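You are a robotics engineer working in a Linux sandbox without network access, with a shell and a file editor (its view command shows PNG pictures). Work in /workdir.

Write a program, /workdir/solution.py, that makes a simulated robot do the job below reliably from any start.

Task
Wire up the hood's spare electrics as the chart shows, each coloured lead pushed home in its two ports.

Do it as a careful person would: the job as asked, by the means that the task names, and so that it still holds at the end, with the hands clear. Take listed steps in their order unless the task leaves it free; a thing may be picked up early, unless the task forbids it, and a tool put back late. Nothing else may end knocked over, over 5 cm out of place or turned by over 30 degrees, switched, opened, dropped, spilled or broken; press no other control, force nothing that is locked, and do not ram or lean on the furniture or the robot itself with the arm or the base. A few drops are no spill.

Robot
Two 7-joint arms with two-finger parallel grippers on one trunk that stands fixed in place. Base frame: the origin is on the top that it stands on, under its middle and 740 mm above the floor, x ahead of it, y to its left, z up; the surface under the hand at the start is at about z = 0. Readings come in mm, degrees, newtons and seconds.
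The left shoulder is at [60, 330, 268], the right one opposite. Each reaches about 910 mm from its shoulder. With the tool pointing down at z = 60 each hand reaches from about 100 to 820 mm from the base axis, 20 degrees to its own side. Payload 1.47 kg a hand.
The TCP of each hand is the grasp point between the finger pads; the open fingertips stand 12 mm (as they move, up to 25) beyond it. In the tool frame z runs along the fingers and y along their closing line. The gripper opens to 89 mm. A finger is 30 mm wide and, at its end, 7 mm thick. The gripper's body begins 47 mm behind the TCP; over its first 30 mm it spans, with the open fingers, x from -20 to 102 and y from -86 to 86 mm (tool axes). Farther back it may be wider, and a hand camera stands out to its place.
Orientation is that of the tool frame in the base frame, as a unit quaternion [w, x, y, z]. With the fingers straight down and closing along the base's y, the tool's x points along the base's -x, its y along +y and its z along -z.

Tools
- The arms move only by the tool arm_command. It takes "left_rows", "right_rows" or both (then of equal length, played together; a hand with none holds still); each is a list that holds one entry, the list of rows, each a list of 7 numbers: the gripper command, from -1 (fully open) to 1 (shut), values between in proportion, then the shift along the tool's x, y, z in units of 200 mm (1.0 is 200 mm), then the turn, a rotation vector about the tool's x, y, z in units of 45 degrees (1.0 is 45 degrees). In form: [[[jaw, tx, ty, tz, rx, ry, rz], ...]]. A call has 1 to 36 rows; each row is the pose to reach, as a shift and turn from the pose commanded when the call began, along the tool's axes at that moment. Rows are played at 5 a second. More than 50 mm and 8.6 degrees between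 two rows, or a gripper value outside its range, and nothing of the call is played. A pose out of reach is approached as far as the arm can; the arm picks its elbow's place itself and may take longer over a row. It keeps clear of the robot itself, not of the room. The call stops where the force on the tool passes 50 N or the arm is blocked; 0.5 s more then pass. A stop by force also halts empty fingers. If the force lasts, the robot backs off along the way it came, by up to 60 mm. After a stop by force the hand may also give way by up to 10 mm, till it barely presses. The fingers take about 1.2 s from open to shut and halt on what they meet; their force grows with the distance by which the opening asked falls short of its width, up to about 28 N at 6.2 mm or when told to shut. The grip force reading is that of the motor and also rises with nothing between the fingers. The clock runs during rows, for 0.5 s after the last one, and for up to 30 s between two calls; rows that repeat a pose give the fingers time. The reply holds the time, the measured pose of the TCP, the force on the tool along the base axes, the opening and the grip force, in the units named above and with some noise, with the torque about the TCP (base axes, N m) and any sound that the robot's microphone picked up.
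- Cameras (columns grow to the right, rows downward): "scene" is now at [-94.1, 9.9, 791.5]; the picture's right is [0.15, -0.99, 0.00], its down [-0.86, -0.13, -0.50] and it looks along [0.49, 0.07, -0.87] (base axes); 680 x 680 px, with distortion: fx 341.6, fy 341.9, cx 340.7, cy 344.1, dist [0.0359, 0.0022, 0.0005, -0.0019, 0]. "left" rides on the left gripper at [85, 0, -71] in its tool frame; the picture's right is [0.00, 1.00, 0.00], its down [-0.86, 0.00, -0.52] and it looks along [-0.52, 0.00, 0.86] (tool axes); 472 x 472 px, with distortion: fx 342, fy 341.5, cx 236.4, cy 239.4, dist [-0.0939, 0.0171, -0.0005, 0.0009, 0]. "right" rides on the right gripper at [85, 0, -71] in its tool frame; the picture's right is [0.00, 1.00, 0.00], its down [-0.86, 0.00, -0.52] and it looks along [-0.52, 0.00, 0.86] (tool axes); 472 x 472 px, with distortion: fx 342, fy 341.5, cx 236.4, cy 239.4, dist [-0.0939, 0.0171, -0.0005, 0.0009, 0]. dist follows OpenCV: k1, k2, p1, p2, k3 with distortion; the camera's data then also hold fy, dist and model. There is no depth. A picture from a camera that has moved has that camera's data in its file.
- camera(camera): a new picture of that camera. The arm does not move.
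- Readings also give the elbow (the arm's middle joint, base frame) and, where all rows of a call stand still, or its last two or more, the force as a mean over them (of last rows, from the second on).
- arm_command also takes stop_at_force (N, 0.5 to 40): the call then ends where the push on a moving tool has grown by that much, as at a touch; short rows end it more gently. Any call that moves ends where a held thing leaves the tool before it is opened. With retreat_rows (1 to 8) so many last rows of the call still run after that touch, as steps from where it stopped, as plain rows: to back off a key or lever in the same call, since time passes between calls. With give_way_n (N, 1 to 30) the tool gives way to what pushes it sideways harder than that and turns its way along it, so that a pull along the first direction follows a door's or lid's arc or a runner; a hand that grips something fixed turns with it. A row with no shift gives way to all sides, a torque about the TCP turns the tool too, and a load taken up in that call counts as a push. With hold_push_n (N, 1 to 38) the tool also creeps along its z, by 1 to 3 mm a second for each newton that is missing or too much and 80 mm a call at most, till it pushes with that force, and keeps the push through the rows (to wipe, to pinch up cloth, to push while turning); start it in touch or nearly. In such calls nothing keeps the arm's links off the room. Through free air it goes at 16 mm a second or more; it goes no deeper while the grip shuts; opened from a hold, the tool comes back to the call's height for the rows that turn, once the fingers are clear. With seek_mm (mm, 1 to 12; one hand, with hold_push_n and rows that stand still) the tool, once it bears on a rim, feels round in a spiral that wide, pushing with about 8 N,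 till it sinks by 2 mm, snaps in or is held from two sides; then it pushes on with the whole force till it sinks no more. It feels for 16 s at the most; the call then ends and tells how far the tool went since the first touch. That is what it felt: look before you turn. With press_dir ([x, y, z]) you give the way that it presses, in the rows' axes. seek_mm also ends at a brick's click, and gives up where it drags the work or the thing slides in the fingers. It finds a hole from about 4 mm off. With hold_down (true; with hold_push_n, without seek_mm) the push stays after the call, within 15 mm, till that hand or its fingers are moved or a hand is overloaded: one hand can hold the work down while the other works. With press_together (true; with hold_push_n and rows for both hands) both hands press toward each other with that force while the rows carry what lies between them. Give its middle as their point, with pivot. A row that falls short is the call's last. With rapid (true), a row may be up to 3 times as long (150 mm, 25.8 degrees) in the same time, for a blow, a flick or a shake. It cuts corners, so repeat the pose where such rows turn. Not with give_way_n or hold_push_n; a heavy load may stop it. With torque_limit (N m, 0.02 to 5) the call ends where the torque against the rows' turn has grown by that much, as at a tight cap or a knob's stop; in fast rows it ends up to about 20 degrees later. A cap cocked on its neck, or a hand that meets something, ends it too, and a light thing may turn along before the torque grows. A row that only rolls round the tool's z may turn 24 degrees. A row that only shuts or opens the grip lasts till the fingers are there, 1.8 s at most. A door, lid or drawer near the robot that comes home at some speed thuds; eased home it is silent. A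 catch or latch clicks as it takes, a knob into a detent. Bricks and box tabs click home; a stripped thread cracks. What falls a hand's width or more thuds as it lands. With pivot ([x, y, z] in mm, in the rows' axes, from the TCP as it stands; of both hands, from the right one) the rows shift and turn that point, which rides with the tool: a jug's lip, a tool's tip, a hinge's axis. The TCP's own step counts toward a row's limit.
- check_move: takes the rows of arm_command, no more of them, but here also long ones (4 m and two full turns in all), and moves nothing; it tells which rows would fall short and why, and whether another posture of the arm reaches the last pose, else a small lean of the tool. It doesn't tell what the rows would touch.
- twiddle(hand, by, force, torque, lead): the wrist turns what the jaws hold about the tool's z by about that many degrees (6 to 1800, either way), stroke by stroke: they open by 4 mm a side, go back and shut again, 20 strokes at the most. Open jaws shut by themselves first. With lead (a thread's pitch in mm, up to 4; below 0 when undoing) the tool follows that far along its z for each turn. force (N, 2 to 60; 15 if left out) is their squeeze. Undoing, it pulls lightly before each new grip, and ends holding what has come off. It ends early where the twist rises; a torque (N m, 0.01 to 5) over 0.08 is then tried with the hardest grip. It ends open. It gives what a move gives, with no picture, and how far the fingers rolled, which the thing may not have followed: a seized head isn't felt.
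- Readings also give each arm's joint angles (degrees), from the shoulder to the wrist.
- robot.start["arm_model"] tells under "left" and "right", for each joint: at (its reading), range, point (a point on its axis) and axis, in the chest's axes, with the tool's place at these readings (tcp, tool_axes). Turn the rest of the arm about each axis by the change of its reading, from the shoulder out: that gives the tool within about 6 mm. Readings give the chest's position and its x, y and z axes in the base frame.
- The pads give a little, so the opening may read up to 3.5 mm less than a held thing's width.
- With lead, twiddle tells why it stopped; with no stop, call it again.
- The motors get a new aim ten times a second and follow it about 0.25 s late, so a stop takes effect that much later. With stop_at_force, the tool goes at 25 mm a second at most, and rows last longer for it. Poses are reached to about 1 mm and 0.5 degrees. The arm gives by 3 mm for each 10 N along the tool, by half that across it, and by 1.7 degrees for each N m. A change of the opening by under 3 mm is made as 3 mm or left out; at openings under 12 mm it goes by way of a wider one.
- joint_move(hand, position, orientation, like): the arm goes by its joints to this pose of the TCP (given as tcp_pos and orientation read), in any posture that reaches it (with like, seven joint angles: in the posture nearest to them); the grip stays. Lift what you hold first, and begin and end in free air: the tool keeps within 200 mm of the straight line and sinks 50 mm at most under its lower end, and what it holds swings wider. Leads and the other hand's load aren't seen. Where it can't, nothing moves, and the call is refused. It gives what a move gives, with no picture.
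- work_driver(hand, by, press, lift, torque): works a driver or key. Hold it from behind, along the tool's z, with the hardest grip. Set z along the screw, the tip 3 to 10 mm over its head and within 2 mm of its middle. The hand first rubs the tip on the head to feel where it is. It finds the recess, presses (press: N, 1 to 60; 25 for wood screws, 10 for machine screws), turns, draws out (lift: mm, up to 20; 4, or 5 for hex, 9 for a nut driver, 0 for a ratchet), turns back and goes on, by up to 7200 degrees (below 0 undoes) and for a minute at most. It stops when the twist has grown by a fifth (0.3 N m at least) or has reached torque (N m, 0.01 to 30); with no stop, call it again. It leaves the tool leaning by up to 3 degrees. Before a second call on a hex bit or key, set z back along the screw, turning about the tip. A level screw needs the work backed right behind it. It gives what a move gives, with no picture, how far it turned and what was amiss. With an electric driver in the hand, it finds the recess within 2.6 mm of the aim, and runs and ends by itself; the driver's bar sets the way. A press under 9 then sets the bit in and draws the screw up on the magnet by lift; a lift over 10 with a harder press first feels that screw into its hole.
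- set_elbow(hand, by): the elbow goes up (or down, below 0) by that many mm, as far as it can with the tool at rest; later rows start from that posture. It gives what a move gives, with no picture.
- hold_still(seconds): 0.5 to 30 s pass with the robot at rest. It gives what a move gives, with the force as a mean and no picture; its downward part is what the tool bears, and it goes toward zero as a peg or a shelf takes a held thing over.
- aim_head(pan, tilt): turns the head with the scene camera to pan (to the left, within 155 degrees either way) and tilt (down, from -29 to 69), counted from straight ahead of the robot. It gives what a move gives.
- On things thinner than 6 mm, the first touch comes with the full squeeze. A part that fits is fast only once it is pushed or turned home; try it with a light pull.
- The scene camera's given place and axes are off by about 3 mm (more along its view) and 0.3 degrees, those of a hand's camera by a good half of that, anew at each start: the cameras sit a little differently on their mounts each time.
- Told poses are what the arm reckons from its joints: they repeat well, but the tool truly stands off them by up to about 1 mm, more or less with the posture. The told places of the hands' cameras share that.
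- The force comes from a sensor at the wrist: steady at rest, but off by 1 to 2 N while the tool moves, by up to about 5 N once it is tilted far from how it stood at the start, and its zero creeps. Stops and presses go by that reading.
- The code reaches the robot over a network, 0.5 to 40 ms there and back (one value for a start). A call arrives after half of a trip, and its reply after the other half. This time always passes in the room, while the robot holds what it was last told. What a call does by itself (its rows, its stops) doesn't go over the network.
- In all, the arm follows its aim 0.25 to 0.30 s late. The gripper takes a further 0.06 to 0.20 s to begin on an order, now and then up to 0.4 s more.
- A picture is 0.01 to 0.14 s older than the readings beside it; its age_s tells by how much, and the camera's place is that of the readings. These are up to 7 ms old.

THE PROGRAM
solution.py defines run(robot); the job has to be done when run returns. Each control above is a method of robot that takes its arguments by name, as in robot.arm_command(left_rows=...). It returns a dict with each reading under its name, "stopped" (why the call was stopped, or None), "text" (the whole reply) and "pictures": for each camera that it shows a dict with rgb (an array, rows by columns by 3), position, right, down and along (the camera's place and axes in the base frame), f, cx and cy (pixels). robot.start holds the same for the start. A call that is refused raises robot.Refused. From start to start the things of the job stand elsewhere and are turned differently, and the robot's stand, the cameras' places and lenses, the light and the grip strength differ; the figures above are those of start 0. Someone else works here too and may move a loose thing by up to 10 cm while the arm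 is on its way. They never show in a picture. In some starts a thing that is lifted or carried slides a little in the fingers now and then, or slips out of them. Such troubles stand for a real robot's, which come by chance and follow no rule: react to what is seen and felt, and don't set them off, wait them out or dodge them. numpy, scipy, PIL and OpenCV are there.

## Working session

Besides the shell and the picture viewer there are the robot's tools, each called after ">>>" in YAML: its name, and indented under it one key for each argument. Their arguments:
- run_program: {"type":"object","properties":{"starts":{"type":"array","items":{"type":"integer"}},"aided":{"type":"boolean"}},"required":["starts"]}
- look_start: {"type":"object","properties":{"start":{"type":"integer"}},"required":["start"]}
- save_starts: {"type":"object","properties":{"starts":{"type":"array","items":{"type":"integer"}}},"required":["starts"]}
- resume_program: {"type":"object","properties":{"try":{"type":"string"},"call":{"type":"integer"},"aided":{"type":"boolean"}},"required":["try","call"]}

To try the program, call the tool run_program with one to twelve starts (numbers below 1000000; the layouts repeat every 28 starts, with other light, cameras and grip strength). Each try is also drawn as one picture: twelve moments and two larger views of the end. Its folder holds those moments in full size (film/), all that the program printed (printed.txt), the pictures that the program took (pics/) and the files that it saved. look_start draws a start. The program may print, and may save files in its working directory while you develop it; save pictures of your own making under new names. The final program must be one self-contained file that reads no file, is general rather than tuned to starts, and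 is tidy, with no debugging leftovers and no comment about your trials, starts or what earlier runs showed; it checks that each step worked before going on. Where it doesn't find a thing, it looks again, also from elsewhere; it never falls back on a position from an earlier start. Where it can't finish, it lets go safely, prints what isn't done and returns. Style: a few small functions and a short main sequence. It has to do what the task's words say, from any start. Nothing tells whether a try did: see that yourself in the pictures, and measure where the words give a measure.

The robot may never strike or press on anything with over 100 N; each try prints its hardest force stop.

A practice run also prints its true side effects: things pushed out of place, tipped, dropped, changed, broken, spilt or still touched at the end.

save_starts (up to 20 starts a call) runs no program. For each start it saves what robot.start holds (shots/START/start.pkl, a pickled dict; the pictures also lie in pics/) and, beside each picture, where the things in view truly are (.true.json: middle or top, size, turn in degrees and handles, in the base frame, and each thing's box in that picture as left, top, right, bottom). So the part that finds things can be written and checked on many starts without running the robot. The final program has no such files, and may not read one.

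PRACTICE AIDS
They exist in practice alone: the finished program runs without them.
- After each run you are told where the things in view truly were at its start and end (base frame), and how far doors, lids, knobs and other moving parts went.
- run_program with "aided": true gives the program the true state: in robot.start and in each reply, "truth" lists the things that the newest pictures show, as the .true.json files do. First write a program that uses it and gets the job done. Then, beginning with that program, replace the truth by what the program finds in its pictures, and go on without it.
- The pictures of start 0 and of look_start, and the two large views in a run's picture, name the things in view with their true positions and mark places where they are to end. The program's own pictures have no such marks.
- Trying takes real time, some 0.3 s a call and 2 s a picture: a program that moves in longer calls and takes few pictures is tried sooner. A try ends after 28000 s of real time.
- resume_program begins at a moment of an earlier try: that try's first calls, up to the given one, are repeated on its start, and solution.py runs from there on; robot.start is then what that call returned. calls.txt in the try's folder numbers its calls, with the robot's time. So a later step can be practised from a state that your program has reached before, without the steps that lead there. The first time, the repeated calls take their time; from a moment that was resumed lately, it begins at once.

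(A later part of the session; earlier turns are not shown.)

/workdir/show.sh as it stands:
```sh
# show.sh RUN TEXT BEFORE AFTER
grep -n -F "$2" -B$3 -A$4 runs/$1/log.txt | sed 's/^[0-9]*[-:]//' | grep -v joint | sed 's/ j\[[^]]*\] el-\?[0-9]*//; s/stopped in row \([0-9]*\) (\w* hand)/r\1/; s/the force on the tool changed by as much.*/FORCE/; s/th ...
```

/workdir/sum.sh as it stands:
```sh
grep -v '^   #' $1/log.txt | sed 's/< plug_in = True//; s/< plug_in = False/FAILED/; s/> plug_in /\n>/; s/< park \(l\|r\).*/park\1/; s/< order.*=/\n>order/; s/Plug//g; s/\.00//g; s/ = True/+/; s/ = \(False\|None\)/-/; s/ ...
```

View /workdir/v/a.png

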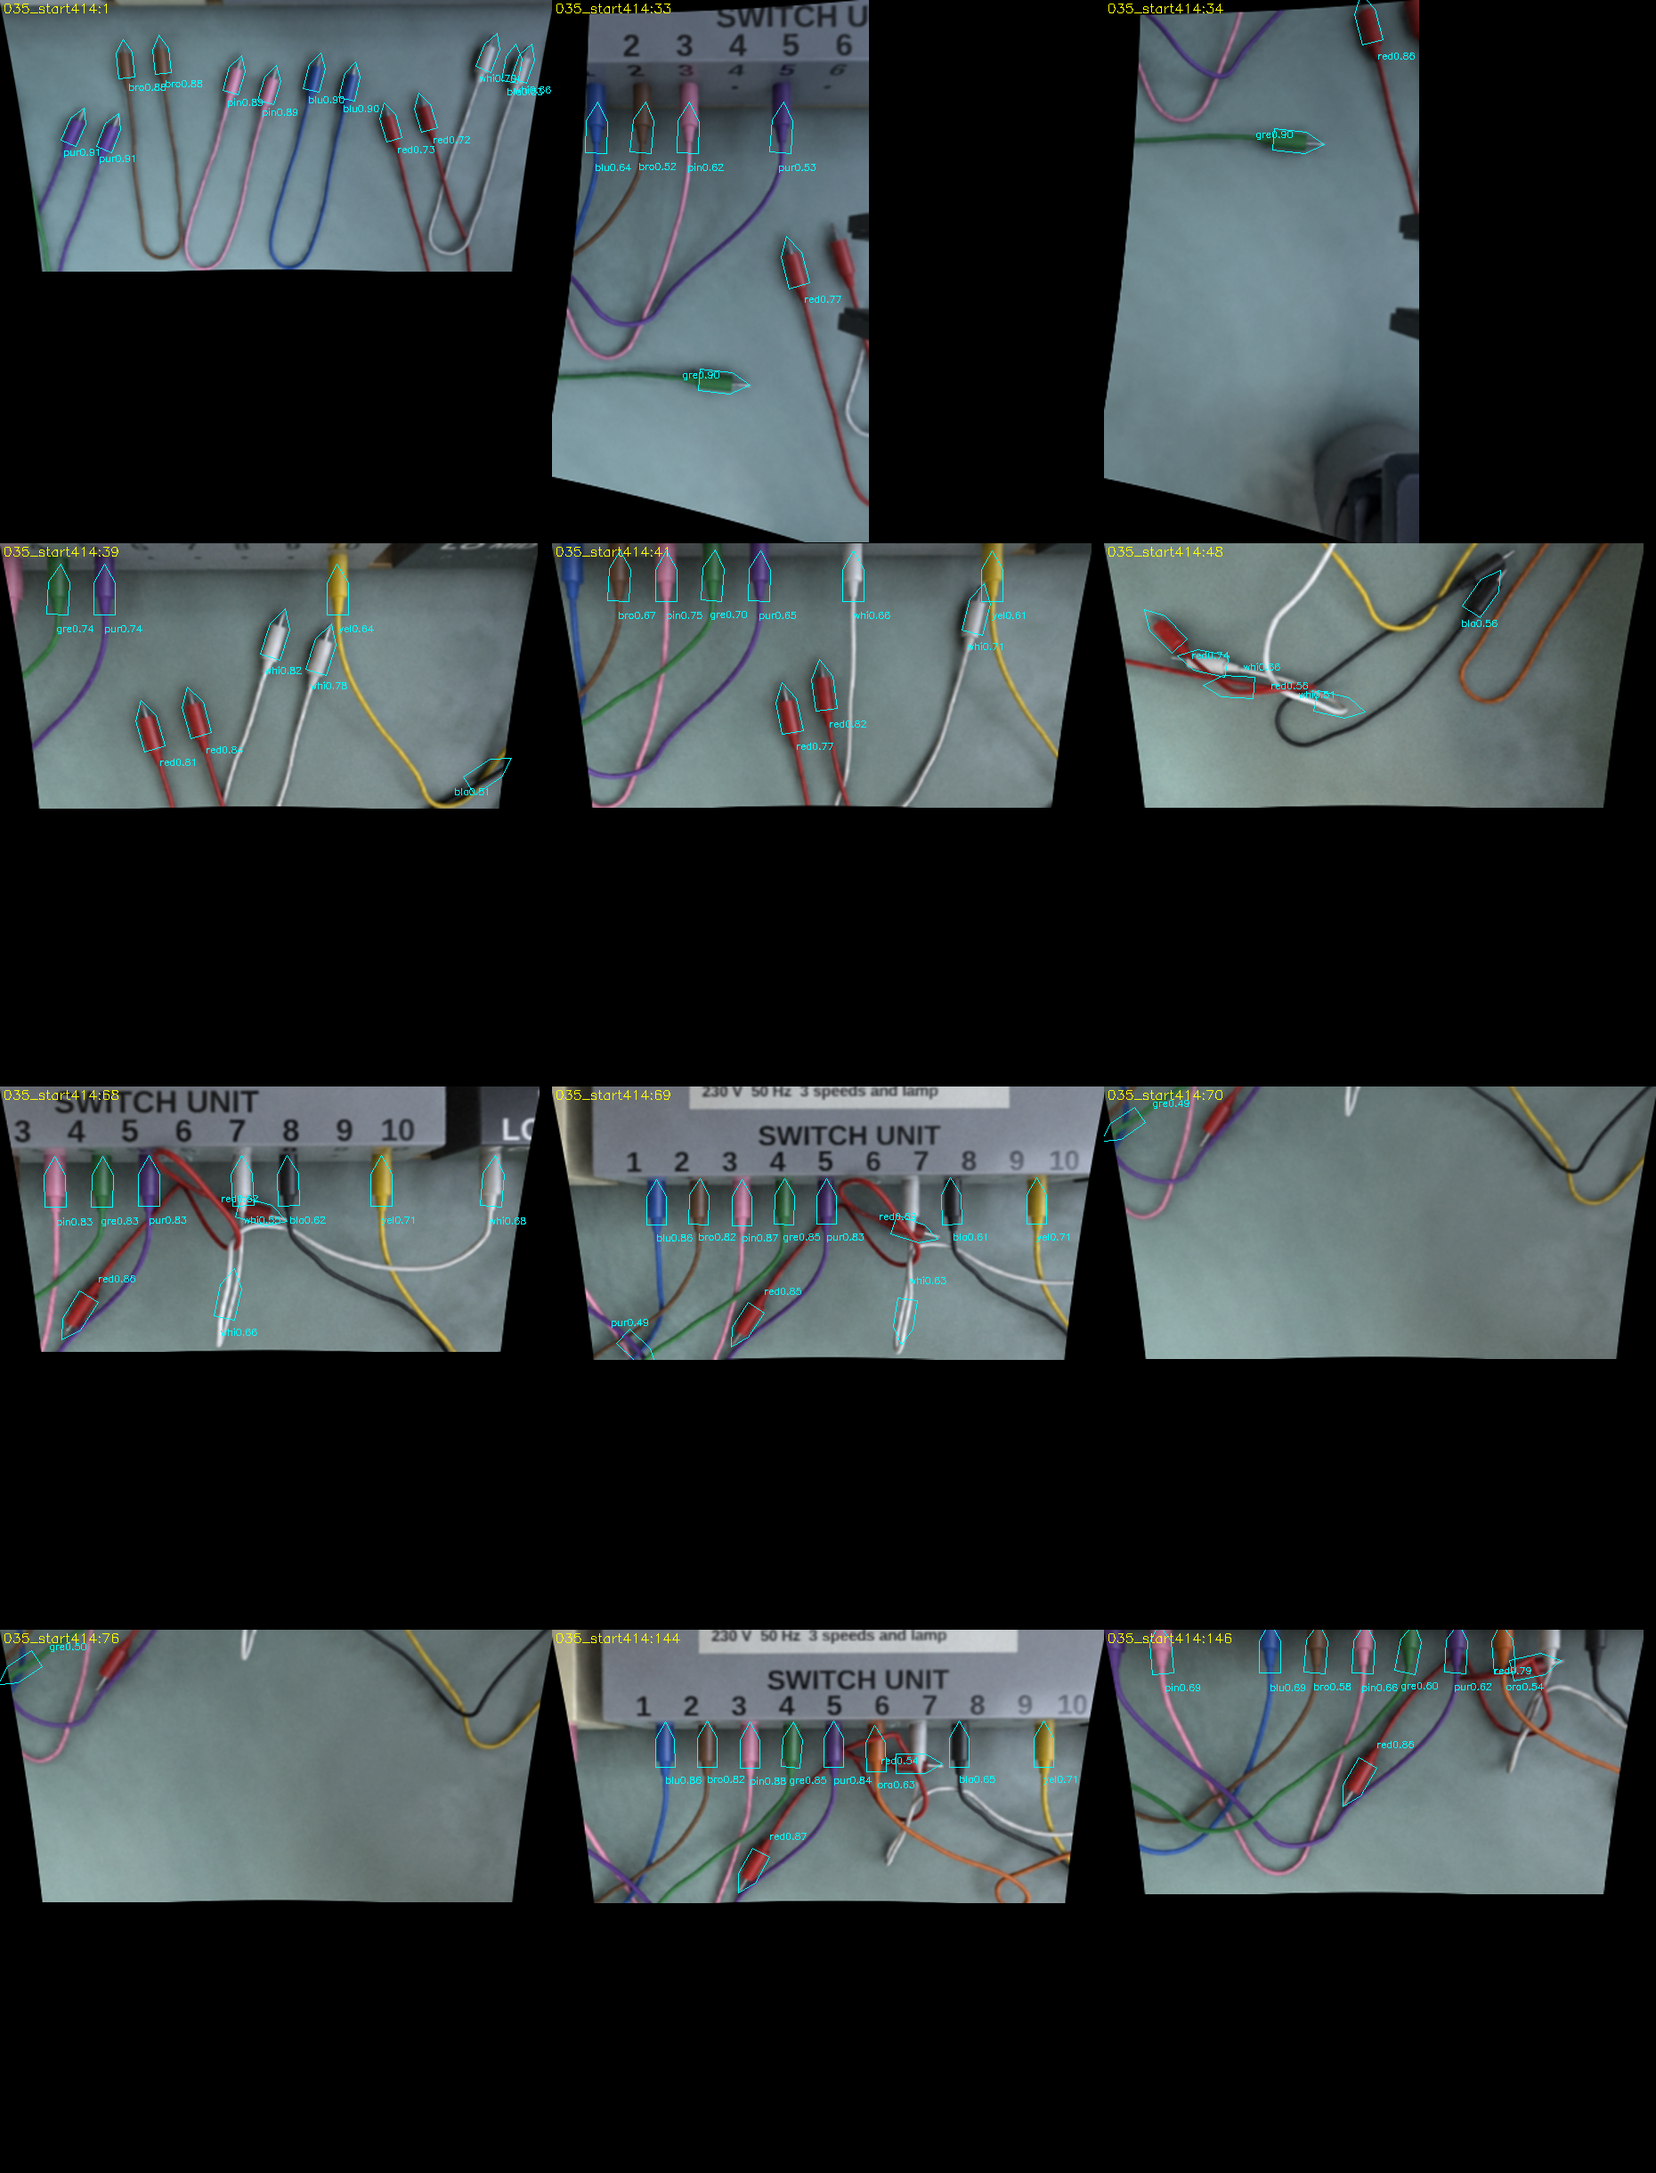

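```bash
cd /workdir && for t in 'rgrasp-#785' 'rgrasp-#837' 'rgrasp-#1211' 'rgrasp-#1543'; do sh show.sh 035_start414 "$t" 12 0; echo; done; grep 'holds v\(69\|70\|144\|147\|148\|149\|150\|155\|156\)' runs/035_start414/log.txt | cut -c1-300; grep -n 'its limit\|50 N\|passe' runs/035_start400/log.txt | cut -c1-300
```

```text
   #776 t1552 R arm_c1 [36.9, 16.7, 210.0] y0 w21.7 F[0, 0, 0] 
   # holds v75 C2@-67,51:379 C2@-76,57:380 C6@-117,84:521 C5@-89,66:540 C6@-114,82:551 C5@-93,68:575 C6@-110,79:582 C6@-106,77:583 C6@-102,74:601 C6@-
   #780 t1555 R arm_c1 [-123.0, -51.0, 210.1] y0 w21.7 F[0, 0, 0] 
   # holds v76 C6@-97,75:236 C6@-98,75:254 C6@-89,70:285 C6@-100,77:293 C6@-103,79:307 C6@-104,80:319 C6@-107,82:359 C6@-109,83:401
   #784 t1558 R arm_c2 [-96.4, 75.2, 80.4] y-34 w21.7 F[0, 0, 0] 
   #785 t1562 R arm_c16 [-95.3, 74.8, 31.3] y-34 w21.7 F[1, -1, 3] r16: FORCE
   #786 t1563 R arm_c1 [-95.8, 74.1, 31.2] y-35 w21.7 F[2, -1, 2] 
   #787 t1564 R arm_c1 [-95.8, 74.1, 31.2] y-35 w21.7 F[2, -1, 2] 
   #788 t1565 R arm_c4 [-96.5, 74.5, 106.3] y-34 w21.7 F[0, 0, 0] 
   #789 t1566 R arm_c2 [-95.3, 74.4, 169.5] y-35 w21.7 F[0, 0, 0] 
rgrasp-#785

   #828 t1597 R arm_c1 [36.3, 15.8, 209.7] y0 w21.7 F[0, 0, 0] 
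   # holds v86 C3@-78,59:357 C2@-69,52:360 C6@-111,80:492 C6@-114,83:493 C6@-117,84:496 C6@-106,78:535 C5@-91,67:553 C6@-102,75:556 C6@-96,71:576 C6@-
   #832 t1600 R arm_c1 [-123.0, -50.2, 209.5] y0 w21.7 F[0, 0, 0] 
   # holds v87 C6@-91,71:282 C6@-92,72:301 C6@-95,73:307 C6@-100,76:346 C6@-101,77:358 C6@-104,80:404 C6@-107,81:418 C6@-111,84:457
   #836 t1603 R arm_c2 [-91.0, 71.5, 80.5] y-34 w21.7 F[0, 0, 0] 
   #837 t1607 R arm_c16 [-90.1, 71.0, 30.0] y-34 w21.7 F[1, -1, 2] r16: FORCE
   #838 t1608 R arm_c1 [-90.3, 70.9, 29.9] y-34 w21.7 F[1, -1, 2] 
   #839 t1609 R arm_c1 [-90.3, 70.9, 29.9] y-34 w21.7 F[1, -1, 2] 
   #840 t1610 R arm_c4 [-91.4, 70.5, 106.3] y-34 w21.7 F[0, 0, 0] 
   #841 t1611 R arm_c2 [-90.1, 70.7, 169.8] y-34 w21.7 F[0, 0, 0] 
rgrasp-#837

   #1202 t2076 R arm_c1 [37.5, 21.5, 210.2] y0 w21.7 F[0, 0, 0] 
   # holds v116 C2@-70,56:346 C4@-82,63:357 C2@-67,54:357 C5@-91,69:459 C6@-105,77:473 C6@-102,75:476 C6@-108,79:489 C6@-96,72:492 C6@-109,79:496 C6@-
   #1206 t2079 R arm_c1 [-116.1, -47.2, 210.1] y0 w21.7 F[0, 0, 0] 
   # holds v117 C4@-79,65:259 C6@-88,70:317 C6@-94,74:331 C6@-95,74:345 C6@-98,76:369 C6@-103,79:425 C6@-104,80:444 C6@-107,81:485 C6@-110,83:520 C6@-
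   #1210 t2082 R arm_c2 [-80.0, 64.8, 80.0] y-31 w17.5 F[0, 0, 0] 
   #1211 t2086 R arm_c16 [-77.9, 65.7, 29.1] y-31 w17.5 F[1, -2, 5] 
   #1212 t2087 R arm_c1 [-78.0, 65.6, 29.0] y-31 w17.5 F[2, -1, 5] 
   #1213 t2089 R arm_c1 [-77.9, 65.2, 30.1] y-31 w21.7 F[0, -1, 1] 
   #1214 t2090 R arm_c4 [-78.7, 65.9, 104.1] y-31 w21.7 F[0, 0, 0] 
   #1215 t2091 R arm_c2 [-79.8, 65.2, 169.6] y-31 w21.7 F[0, 0, 0] 
rgrasp-#1211

   # holds v135 
LAY300#1535
   #1538 t2483 R arm_c1 [37.5, 22.3, 210.4] y0 w21.7 F[0, 0, 0] 
   # holds v144 C5@-66,-56:179 C2@-79,61:332 C8@-70,-52:396 C5@-91,68:481 C6@-106,77:504 C6@-110,79:510 C6@-95,71:517 C6@-102,75:519 C6@-117,83:522 C6
   #1542 t2486 R arm_c3 [-65.5, -55.7, 80.2] y-8 w21.7 F[0, 0, 0] 
   #1543 t2490 R arm_c16 [-64.4, -55.1, 36.0] y-8 w21.7 F[0, 0, 3] r16: FORCE
   #1544 t2491 R arm_c1 [-65.8, -55.5, 36.4] y-8 w21.7 F[1, 0, 3] 
   #1545 t2492 R arm_c1 [-65.7, -55.5, 36.4] y-8 w21.7 F[1, 0, 3] 
   #1546 t2493 R arm_c4 [-65.7, -55.3, 105.7] y-8 w21.7 F[0, 0, 0] 
   #1547 t2494 R arm_c2 [-64.5, -55.6, 168.5] y-8 w21.7 F[0, 0, 0] 
rgrasp-#1543

   # holds v69 C3@-78,59:372 C2@-68,52:387 C6@-118,85:525 C6@-116,84:543 C5@-89,66:545 C6@-113,82:577 C5@-93,68:584 C6@-110,79:588 C5@-96,71:607 C6@-101,74:609 C6@-97,71:614 C6@-105,77:616
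   # holds v70 C6@-89,69:263 C6@-99,76:275 C6@-91,71:278 C6@-102,78:303 C6@-104,80:334 C6@-106,81:352 C6@-110,84:430 C6@-112,85:437
   # holds v144 C5@-66,-56:179 C2@-79,61:332 C8@-70,-52:396 C5@-91,68:481 C6@-106,77:504 C6@-110,79:510 C6@-95,71:517 C6@-102,75:519 C6@-117,83:522 C6@-100,74:523 C6@-114,81:523 C6@-120,85:537
   # holds v149 
   # holds v150 
   # holds v155 
   # holds v156 
570:   #537 t1056 R arm_c1 [-192.3, -168.0, 30.7] y-90 w8.8 F[1, -1, 0] j[25, 44, 130, 151, -36, 85] el-123 stopped in row 1 (right hand): the force on the tool passed its limit at 50 N (the readings are from after the stop); the commanded pose is now the me
```

```bash
cd /workdir && sed -n 555,585p runs/035_start400/log.txt | cut -c1-210; sh sum.sh runs/035_start400 500 | sed -n 1,30p | cut -c1-400
```

```text
find v43 (Plug(-206,-211 y-102 s0.70) Plug(-192,-178 y-90 s0.64))
   #517 t1036 R joint [-128.3, -280.4, 180.5] y-102 w22.1 F[1, 0, 0] j[40, 40, 80, 170, -75, 66] el-185 
   #519 t1036 R arm_c1 [-128.5, -280.1, 180.4] y-102 w22.1 F[1, 0, 0] j[40, 40, 80, 170, -75, 66] el-185 
   #521 t1039 R joint [-305.5, -243.5, 180.3] y-102 w22.1 F[1, -1, 0] j[19, 60, 116, 174, -66, 46] el-111 
   #523 t1040 R arm_c1 [-304.8, -243.5, 180.2] y-102 w22.1 F[1, -1, 0] j[20, 62, 116, 173, -66, 48] el-115 
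   # tilt 1.0
   #525 t1042 R joint [-102.5, -228.4, 179.8] y-90 w22.1 F[1, 0, 0] j[38, 40, 83, 170, -75, 62] el-167 
   #527 t1043 R arm_c1 [-102.8, -229.7, 180.0] y-90 w22.1 F[1, -1, 0] j[38, 40, 83, 170, -75, 62] el-167 
   #529 t1045 R joint [-283.0, -229.6, 179.9] y-90 w22.1 F[1, -1, 0] j[20, 58, 116, 173, -67, 42] el-117 
   #531 t1046 R arm_c1 [-282.6, -229.8, 179.9] y-90 w22.1 F[1, -1, 0] j[20, 58, 116, 173, -67, 42] el-118 
   # tilt 0.1
   # holds v43 B+0:2 B+24:64
   #533 t1048 R joint [-191.5, -168.4, 170.3] y-90 w22.1 F[1, -1, 1] j[8, 57, 122, 172, -54, 64] el-51 
   #535 t1049 R arm_c3 [-191.4, -168.1, 79.6] y-90 w22.1 F[1, 0, 0] j[19, 50, 128, 158, -42, 78] el-100 
   #536 t1053 R arm_c15 [-192.4, -168.5, 28.2] y-90 w22.1 F[1, -1, 0] j[25, 43, 130, 150, -35, 86] el-121 
   #537 t1056 R arm_c1 [-192.3, -168.0, 30.7] y-90 w8.8 F[1, -1, 0] j[25, 44, 130, 151, -36, 85] el-123 stopped in row 1 (right hand): the force on the tool passed its limit at 50 N (the readings are from after
   #538 t1057 R arm_c1 [-192.3, -167.9, 30.7] y-90 w0.5 F[1, -1, 0] j[25, 44, 130, 151, -36, 85] el-123 
   #539 t1059 R arm_c1 [-192.3, -167.9, 30.8] y-90 w21.3 F[1, 0, 0] j[25, 44, 130, 151, -36, 85] el-123 
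   #540 t1060 R arm_c4 [-192.5, -167.2, 107.4] y-90 w21.3 F[1, -1, 0] j[16, 53, 126, 163, -46, 73] el-86 
   #541 t1061 R arm_c2 [-192.7, -166.8, 170.2] y-90 w21.3 F[0, -1, 0] j[7, 57, 122, 173, -54, 63] el-49 
rgrasp-#536
   #542 t1063 R joint [-140.4, -191.3, 179.3] y0 w21.3 F[1, -1, 0] j[26, 5, 96, 170, -73, -23] el-72 
   #544 t1064 R arm_c1 [-140.4, -191.3, 180.5] y-0 w21.3 F[1, -1, 1] j[26, 5, 96, 170, -73, -23] el-72 
find v48 (Plug(-191,-213 y-92 s0.84) Plug(-166,-178 y-71 s0.80))
   #546 t1068 R joint [-102.1, -267.5, 179.9] y-92 w21.3 F[1, -1, 0] j[44, 39, 74, 168, -78, 61] el-185 
   #548 t1069 R arm_c1 [-102.3, -267.4, 179.9] y-92 w21.3 F[1, -1, 0] j[44, 39, 74, 168, -78, 61] el-185 
   #550 t1071 R joint [-282.7, -261.9, 180.3] y-92 w21.3 F[1, -1, 0] j[25, 56, 109, 169, -69, 45] el-141 
   #552 t1072 R arm_c1 [-282.5, -261.9, 180.4] y-92 w21.3 F[1, -1, 0] j[25, 56, 109, 169, -69, 45] el-141 
   # tilt -2.4
   #554 t1074 R joint [-63.8, -197.6, 180.3] y-71 w21.3 F[1, 0, 0] j[44, 38, 74, 166, -81, 52] el-157 
   #556 t1075 R arm_c1 [-63.9, -196.9, 180.7] y-71 w21.3 F[1, -1, 0] j[44, 38, 74, 166, -81, 52] el-157 
 
>order (purple blue brown pink green) 
> purple v3 ((-65,314 y-22) (-78,280 y-22 s0.87)) lgrasp+ push235+ 
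> purple v4 ((-24,306 y8)) lgrasp+ push15+ 
> blue v5 ((-62,110 y10) (-55,74 y11 s0.89)) lgrasp+ push135+ 
> blue v6 ((-37,71 y-7)) lgrasp+ ELBOW#109 off 83 push330+ 
> brown v7 ((-100,211 y6)) LAY40#120 rgrasp+ v8 C2@-143,207:1->(F(-220,-180 y-40) F(-250,-330 y-40) 460) v9 ((-216,-182 y-40)) rgrasp+ push105+s 
> brown v13 ((-226,-211 y-109)) rgrasp+ push360+s 
> pink v16 ((-145,132 y-20) (-157,78 y-23 s0.76)) rgrasp+ push75+ 
> pink v17 ((-111,148 y30)) B+24:20 lgrasp+ push205+ 
> green v18 ((-81,390 y-14) (-72,425 y-15 s0.90)) lgrasp+ push300+ 
> green v19 ((-58,426 y40)) DRAW#275 rgrasp+ pop push300+ ->((-220,60 y0 s1)) v20 ((-210,84 y-103)) rgrasp+ push45+ 
>order (white black yellow red orange) 
> white v25 ((-46,-101 y-14) (-57,-135 y-18 s0.81)) rgrasp+ push-45+ 
> white v26 ((-52,-138 y-16)) rgrasp+ push-205+ 
> black v27 ((-156,-242 y-23 s0.65)) B+24:23 rgrasp-#382 v28 ((-156,-242 y-23 s0.67)) LAY55#400 rgrasp+ v31 C2@-248,-213:2->(F(-250,-180 y40) F(-250,-330 y40) 460) v32 ((-255,-309 y-72)) rgrasp+ push-295+ 
> black v38 ((-131,-251 y115)) TILT19 rgrasp+ push-75+s 
> yellow v41 ((-156,-120 y6) (-159,-155 y5 s0.64)) LAY40#495 rgrasp+ v42 C2@-331,-157:19->(F(-220,-150 y0) F(-250,-270 y0) 460) v43 ((-206,-211 y-102 s0.70) (-192,-178 y-90 s0.64)) rgrasp-#536 v48 ((-191,-213 y-92) (-166,-178 y-71 s0.80)) LAY70#561 rgrasp+ v53 C6@-191,-203:5->(F(-250,-270 y0) F(-220,-120 y0) 460) v54 ((-189,-148 y5 s0.66)) B+24:24 rgrasp+ push-135+ 
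> yellow v57 ((-261,-286 y-100)) DRAW#619 rgrasp+ pop push-325+s ->((-220,-150 y0 s1)) v61 ((-187,-219 y46)) rgrasp+ push-135+ 
> red v64 ((-22,-18 y22) (-44,12 y31 s0.78)) LAY40#678 rgrasp+ v65 C2@-85,-12:2->(F(-220,-150 y40) F(-250,-300 y40) 460) v66 ((-227,-271 y-55)) rgrasp+ push-265+s 
> red v68 ((-175,-154 y136)) DRAW#740 rgrasp+ pop push-105+ ->((-250,-270 y0 s1)) v71 ((-318,-264 y-169)) TILT18 rgrasp+ push-265+s 
> orange v74 ((-172,-366 y13) (-181,-331 y13 s0.80)) rgrasp+ push-235+ 
> orange v75 ((-148,-381 y-66)) rgrasp+ push-15+ 
> check -0.25 -2.25 -1.25 -2.25 0.75 -2.0 -2.75 -2.75 -0.75 -3.75 -2.0 -1.0 -2.0 -1.0 0.0 -1.0 -2.0 -1.0 -2.0 -1.75 lgrasp-#857 lgrasp-#864 press360- lgrasp+ press330+ lgrasp+ press300+ lgrasp+ press235+ lgrasp+ press205+ lgrasp+ press135+ lgrasp+ press105+ lgrasp+ press75+ lgrasp+ press45+ lgrasp+ press15+ lgrasp+ press-15+ lgrasp+ press-45+ lgrasp+ press-75+ lgrasp+ press-105+ lgrasp+ press-135+
 plain
   #227 joint_move REFUSED it found no way there; nothing moved
   #263 joint_move REFUSED it found no way there; nothing moved
   #266 joint_move REFUSED it found no way there; nothing moved
   #269 joint_move REFUSED it found no way there; nothing moved
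   #537 t1056 R arm_c1 [-192.3, -168.0, 30.7] y-90 w8.8 F[1, -1, 0] j[25, 44, 130, 151, -36, 85] el-123 stopped in row 1 (right hand): the force on the tool passed its limit at 50 N (the readings are from after the stop); the commanded pose is now th
```

```bash
cd /workdir && for s in 372 428 456 386; do echo == $s; sh sum.sh runs/035_start$s 700 | grep -A1 'black\|NOTF' | grep -v '^> check\|^--' | cut -c1-600; done; sh show.sh 035_start456 'ELBOW#251' 8 2
```

```text
== 372
>order (white black yellow red orange) 
> white v31 ((-37,-98 y-58) (-60,-132 y-50 s0.81)) rgrasp+ push-205+ 
> black v43 ((-156,-251 y-25 s0.70)) B+24:23 rgrasp+ push-295+ 
> black v45 ((-105,-196 y41 s0.79)) B+24:34 rgrasp+ push-75+s 
> yellow v46 ((-157,-119 y2)) LAY40#528 rgrasp+ v47 C2@-219,-158:2->(F(-220,-120 y0) F(-250,-270 y0) 460) v48 ((-210,-162 y-0)) TILT7 B+24:40 rgrasp+ push-135+ 
== 428
>order (white black yellow red orange) 
> white v31 ((-46,-102 y-15) (-55,-136 y-15 s0.84)) lgrasp+ push-45+ 
> black v33 ((-150,-247 y-14 s0.76) (-151,-224 y-30 s0.63)) B+24:24 rgrasp-#421 v34 ((-151,-247 y-14 s0.76) (-150,-225 y-29 s0.61)) TILT5 LAY55#449 rgrasp+ v39 C2@-200,-234:2->(F(-250,-180 y40) F(-250,-330 y40) 460) v40 ((-203,-329 y-30)) B+24:20 rgrasp+ push-295+s 
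> black v43 ((-209,-178 y130 s0.78)) rgrasp+ push-75+ 
> yellow v46 ((-154,-121 y5) (-157,-156 y4 s0.80)) B+24:40 rgrasp+ push-325+s 
== 456
> brown NOTFOUND OWNPORT inf -1.5 inf -1.5 inf DRAW#173 rgrasp+ pop push105+ ->((-250,-180 y0 s1)) v16 ((-235,-156 y-105)) rgrasp+ push360+s 
> pink v19 ((-140,120 y-18 s0.69) (-144,108 y-10 s0.68)) LAY40#232 rgrasp+ ELBOW#251 off 170 v20 C2@-222,145:1->(F(-220,-30 y0) F(-250,-210 y0) 230) v21 ((-191,-79 y-42) (-184,-17 y36 s0.86)) TILT9 rgrasp+ push75+s 
>order (white black yellow red orange) 
> white v36 ((-46,-102 y-17) (-58,-135 y-17 s0.84)) lgrasp+ push-45+ 
> black v38 ((-155,-233 y-12) (-163,-268 y-12 s0.79)) rgrasp+ push-295+ 
> black v39 ((-115,-200 y47)) rgrasp+ push-75+s 
> yellow v40 ((-157,-120 y0) (-162,-155 y-0 s0.83)) LAY40#511 rgrasp+ v41 C2@-205,-157:2->(F(-220,-150 y0) F(-250,-270 y0) 460) v42 ((-216,-158 y42)) rgrasp+ push-135+s 
== 386
> green v34 ((-117,306 y113)) TILT19 DRAW#415 lgrasp+ pop push300+ ->((-220,90 y0 s1)) NOTFOUND OWNPORT -1.75 inf 0.25 1.25 0.25 DRAW#483 lgrasp+ pop push300+ ->((-220,30 y0 s1)) v52 ((-123,127 y-5)) TILT-14 DRAW#529 lgrasp+ pop push45+ ->((-250,60 y0 s1)) v59 ((-120,118 y-23 s0.77)) TILT-4 DRAW#576 lgrasp+ pop push300+ ->((-220,120 y0 s1)) v66 ((-112,119 y-23)) TILT9 DRAW#621 lgrasp+ pop push300+ ->((-250,120 y0 s1)) v73 ((-114,120 y-20 s0.78)) TILT9 DRAW#668 lgrasp+ pop push300+ ->((-220,-30 y0 s1)) v80 ((-131,141 y27)) TILT-14 DRAW#715 lgrasp+ pop push45+ ->((-250,-60 y0 s1)) v83 ((-230,-39
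>order (yellow white black red orange) 
> yellow v88 ((-50,-206 y10) (-58,-170 y10 s0.84)) rgrasp+ push-135+ 
> black v96 ((-132,-289 y-60 s0.61)) LAY40#895 lgrasp+ v97 C2@-191,-254:2->(F(-220,-120 y0) F(-220,90 y0) 460) v98 ((-206,-135 y-43)) TILT19 rgrasp+ push-75-(seek#942) rgrasp+ press-75+SNAP 
> black v101 ((-167,106 y68)) B+24:20 rgrasp+ push-295+s 
> red v104 ((-225,-17 y119) (-181,-52 y82 s0.77)) rgrasp+ push-105+ 
   #244 t499 R arm_c36 [-218.2, -109.0, 191.0] y-6 w2.0 F[0, 0, 0] 
   #245 t514 R arm_c36 [-254.3, -50.8, 66.8] y-0 w2.4 F[0, 0, 0] 
   #246 t515 R arm_c3 [-260.3, -31.0, 45.9] y-0 w2.4 F[0, 0, 0] 
   #247 t517 R arm_c5 [-260.3, -30.5, 29.6] y-0 w2.4 F[0, 0, 0] 
   #248 t518 R arm_c1 [-260.2, -30.5, 29.7] y-0 w2.4 F[0, 0, 0] 
   #249 t519 R arm_c1 [-260.0, -30.5, 29.7] y-0 w22.4 F[0, 0, 0] 
   #250 t520 R arm_c4 [-260.5, -31.1, 107.3] y-0 w22.4 F[0, 0, 0] 
   #251 t522 R arm_c2 [-260.6, -30.4, 170.1] y-0 w22.4 F[0, 0, 0] 
ELBOW#251 off 170
v20 C2@-222,145:1->(F(-220,-30 y0) F(-250,-210 y0) 230)
   # took 69
```

```bash
cd /workdir && grep -n 'find v146' -A32 runs/035_start414/log.txt | cut -c1-170; python lv.py raw 035_start414:147,148,149,150,128,127
```

```text
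1705:find v146 (Plug(-108,79 y150 s0.86))
1706-   #1556 t2502 R joint [-155.1, -194.9, 283.3] y-10 w21.7 F[0, -1, 0] j[-38, -1, 141, -1, 77, -139] el-414 
1707-   #1557 t2508 R joint [-154.8, -193.9, 283.5] y101 w21.7 F[0, 0, 0] j[-38, 1, 141, 1, 77, 109] el-406 
1708-   #1558 t2510 R joint [-198.4, 26.2, 180.2] y150 w21.7 F[0, 0, 0] j[-4, -6, 131, -20, 58, 109] el-313 
1709-   #1560 t2511 R arm_c1 [-198.4, 26.2, 180.3] y150 w21.7 F[0, 0, 0] j[-4, -6, 131, -20, 58, 109] el-313 
1710-   #1562 t2515 R joint [-131.3, -338.5, 635.6] y75 w21.7 F[0, -1, 0] j[-45, 0, 98, 0, 88, 109] el-339 
1711-< park right = None
1712-   #1563 t2518 L joint [-109.1, 183.0, 179.8] y150 w21.7 F[3, 0, -1] j[-38, 0, 163, 3, 39, -8] el377 
1713-   #1565 t2519 L arm_c1 [-108.8, 183.0, 180.1] y150 w21.7 F[3, 0, -1] j[-38, 0, 163, 3, 39, -8] el377 
1714-   # tilt -0.3
1715-   # holds v146 
1716-LAY55#1566
1717-   #1567 t2523 L joint [14.2, 43.7, 209.4] y-0 w21.7 F[2, 0, -1] j[18, 5, 95, 6, 81, -152] el255 
1718-   #1569 t2524 L arm_c1 [14.0, 43.7, 209.6] y-0 w21.7 F[2, 0, -1] j[18, 5, 95, 6, 81, -152] el255 
1719-   # holds v149 
1720-   #1571 t2526 L joint [-196.6, 79.1, 210.8] y-0 w21.7 F[2, 0, -1] j[-19, 2, 138, 11, 74, -143] el347 
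1721-   #1573 t2527 L arm_c1 [-196.4, 79.1, 210.7] y-0 w21.7 F[2, 0, -1] j[-19, 2, 138, 11, 74, -143] el347 
1722-   # holds v150 
1723-v150 none
1724-   # took 6
1725-   # holds v146 
1726-LAY115#1574
1727-   #1575 t2529 L joint [14.4, 44.4, 209.9] y-0 w21.7 F[2, 0, -1] j[18, 4, 95, 7, 81, -152] el254 
1728-   #1577 t2530 L arm_c1 [14.2, 44.3, 210.0] y-0 w21.7 F[2, 0, -1] j[18, 4, 95, 7, 81, -152] el254 
1729-   # holds v151 C4@-72,-29:315 C5@-73,-34:396
1730-   #1579 t2532 L joint [-196.8, 78.5, 210.2] y-0 w21.7 F[2, 0, -1] j[-19, 2, 138, 12, 74, -143] el347 
1731-   #1581 t2533 L arm_c1 [-196.3, 78.5, 210.2] y-0 w21.7 F[2, 0, -1] j[-19, 2, 138, 12, 74, -143] el346 
1732-   # holds v152 
1733-v152 none
1734-   # took 5
1735-   # holds v146 
1736-LAY195#1582
1737-   #1583 t2536 L joint [13.6, 43.9, 210.0] y-0 w21.7 F[2, 0, -1] j[18, 4, 95, 7, 81, -152] el254 
```

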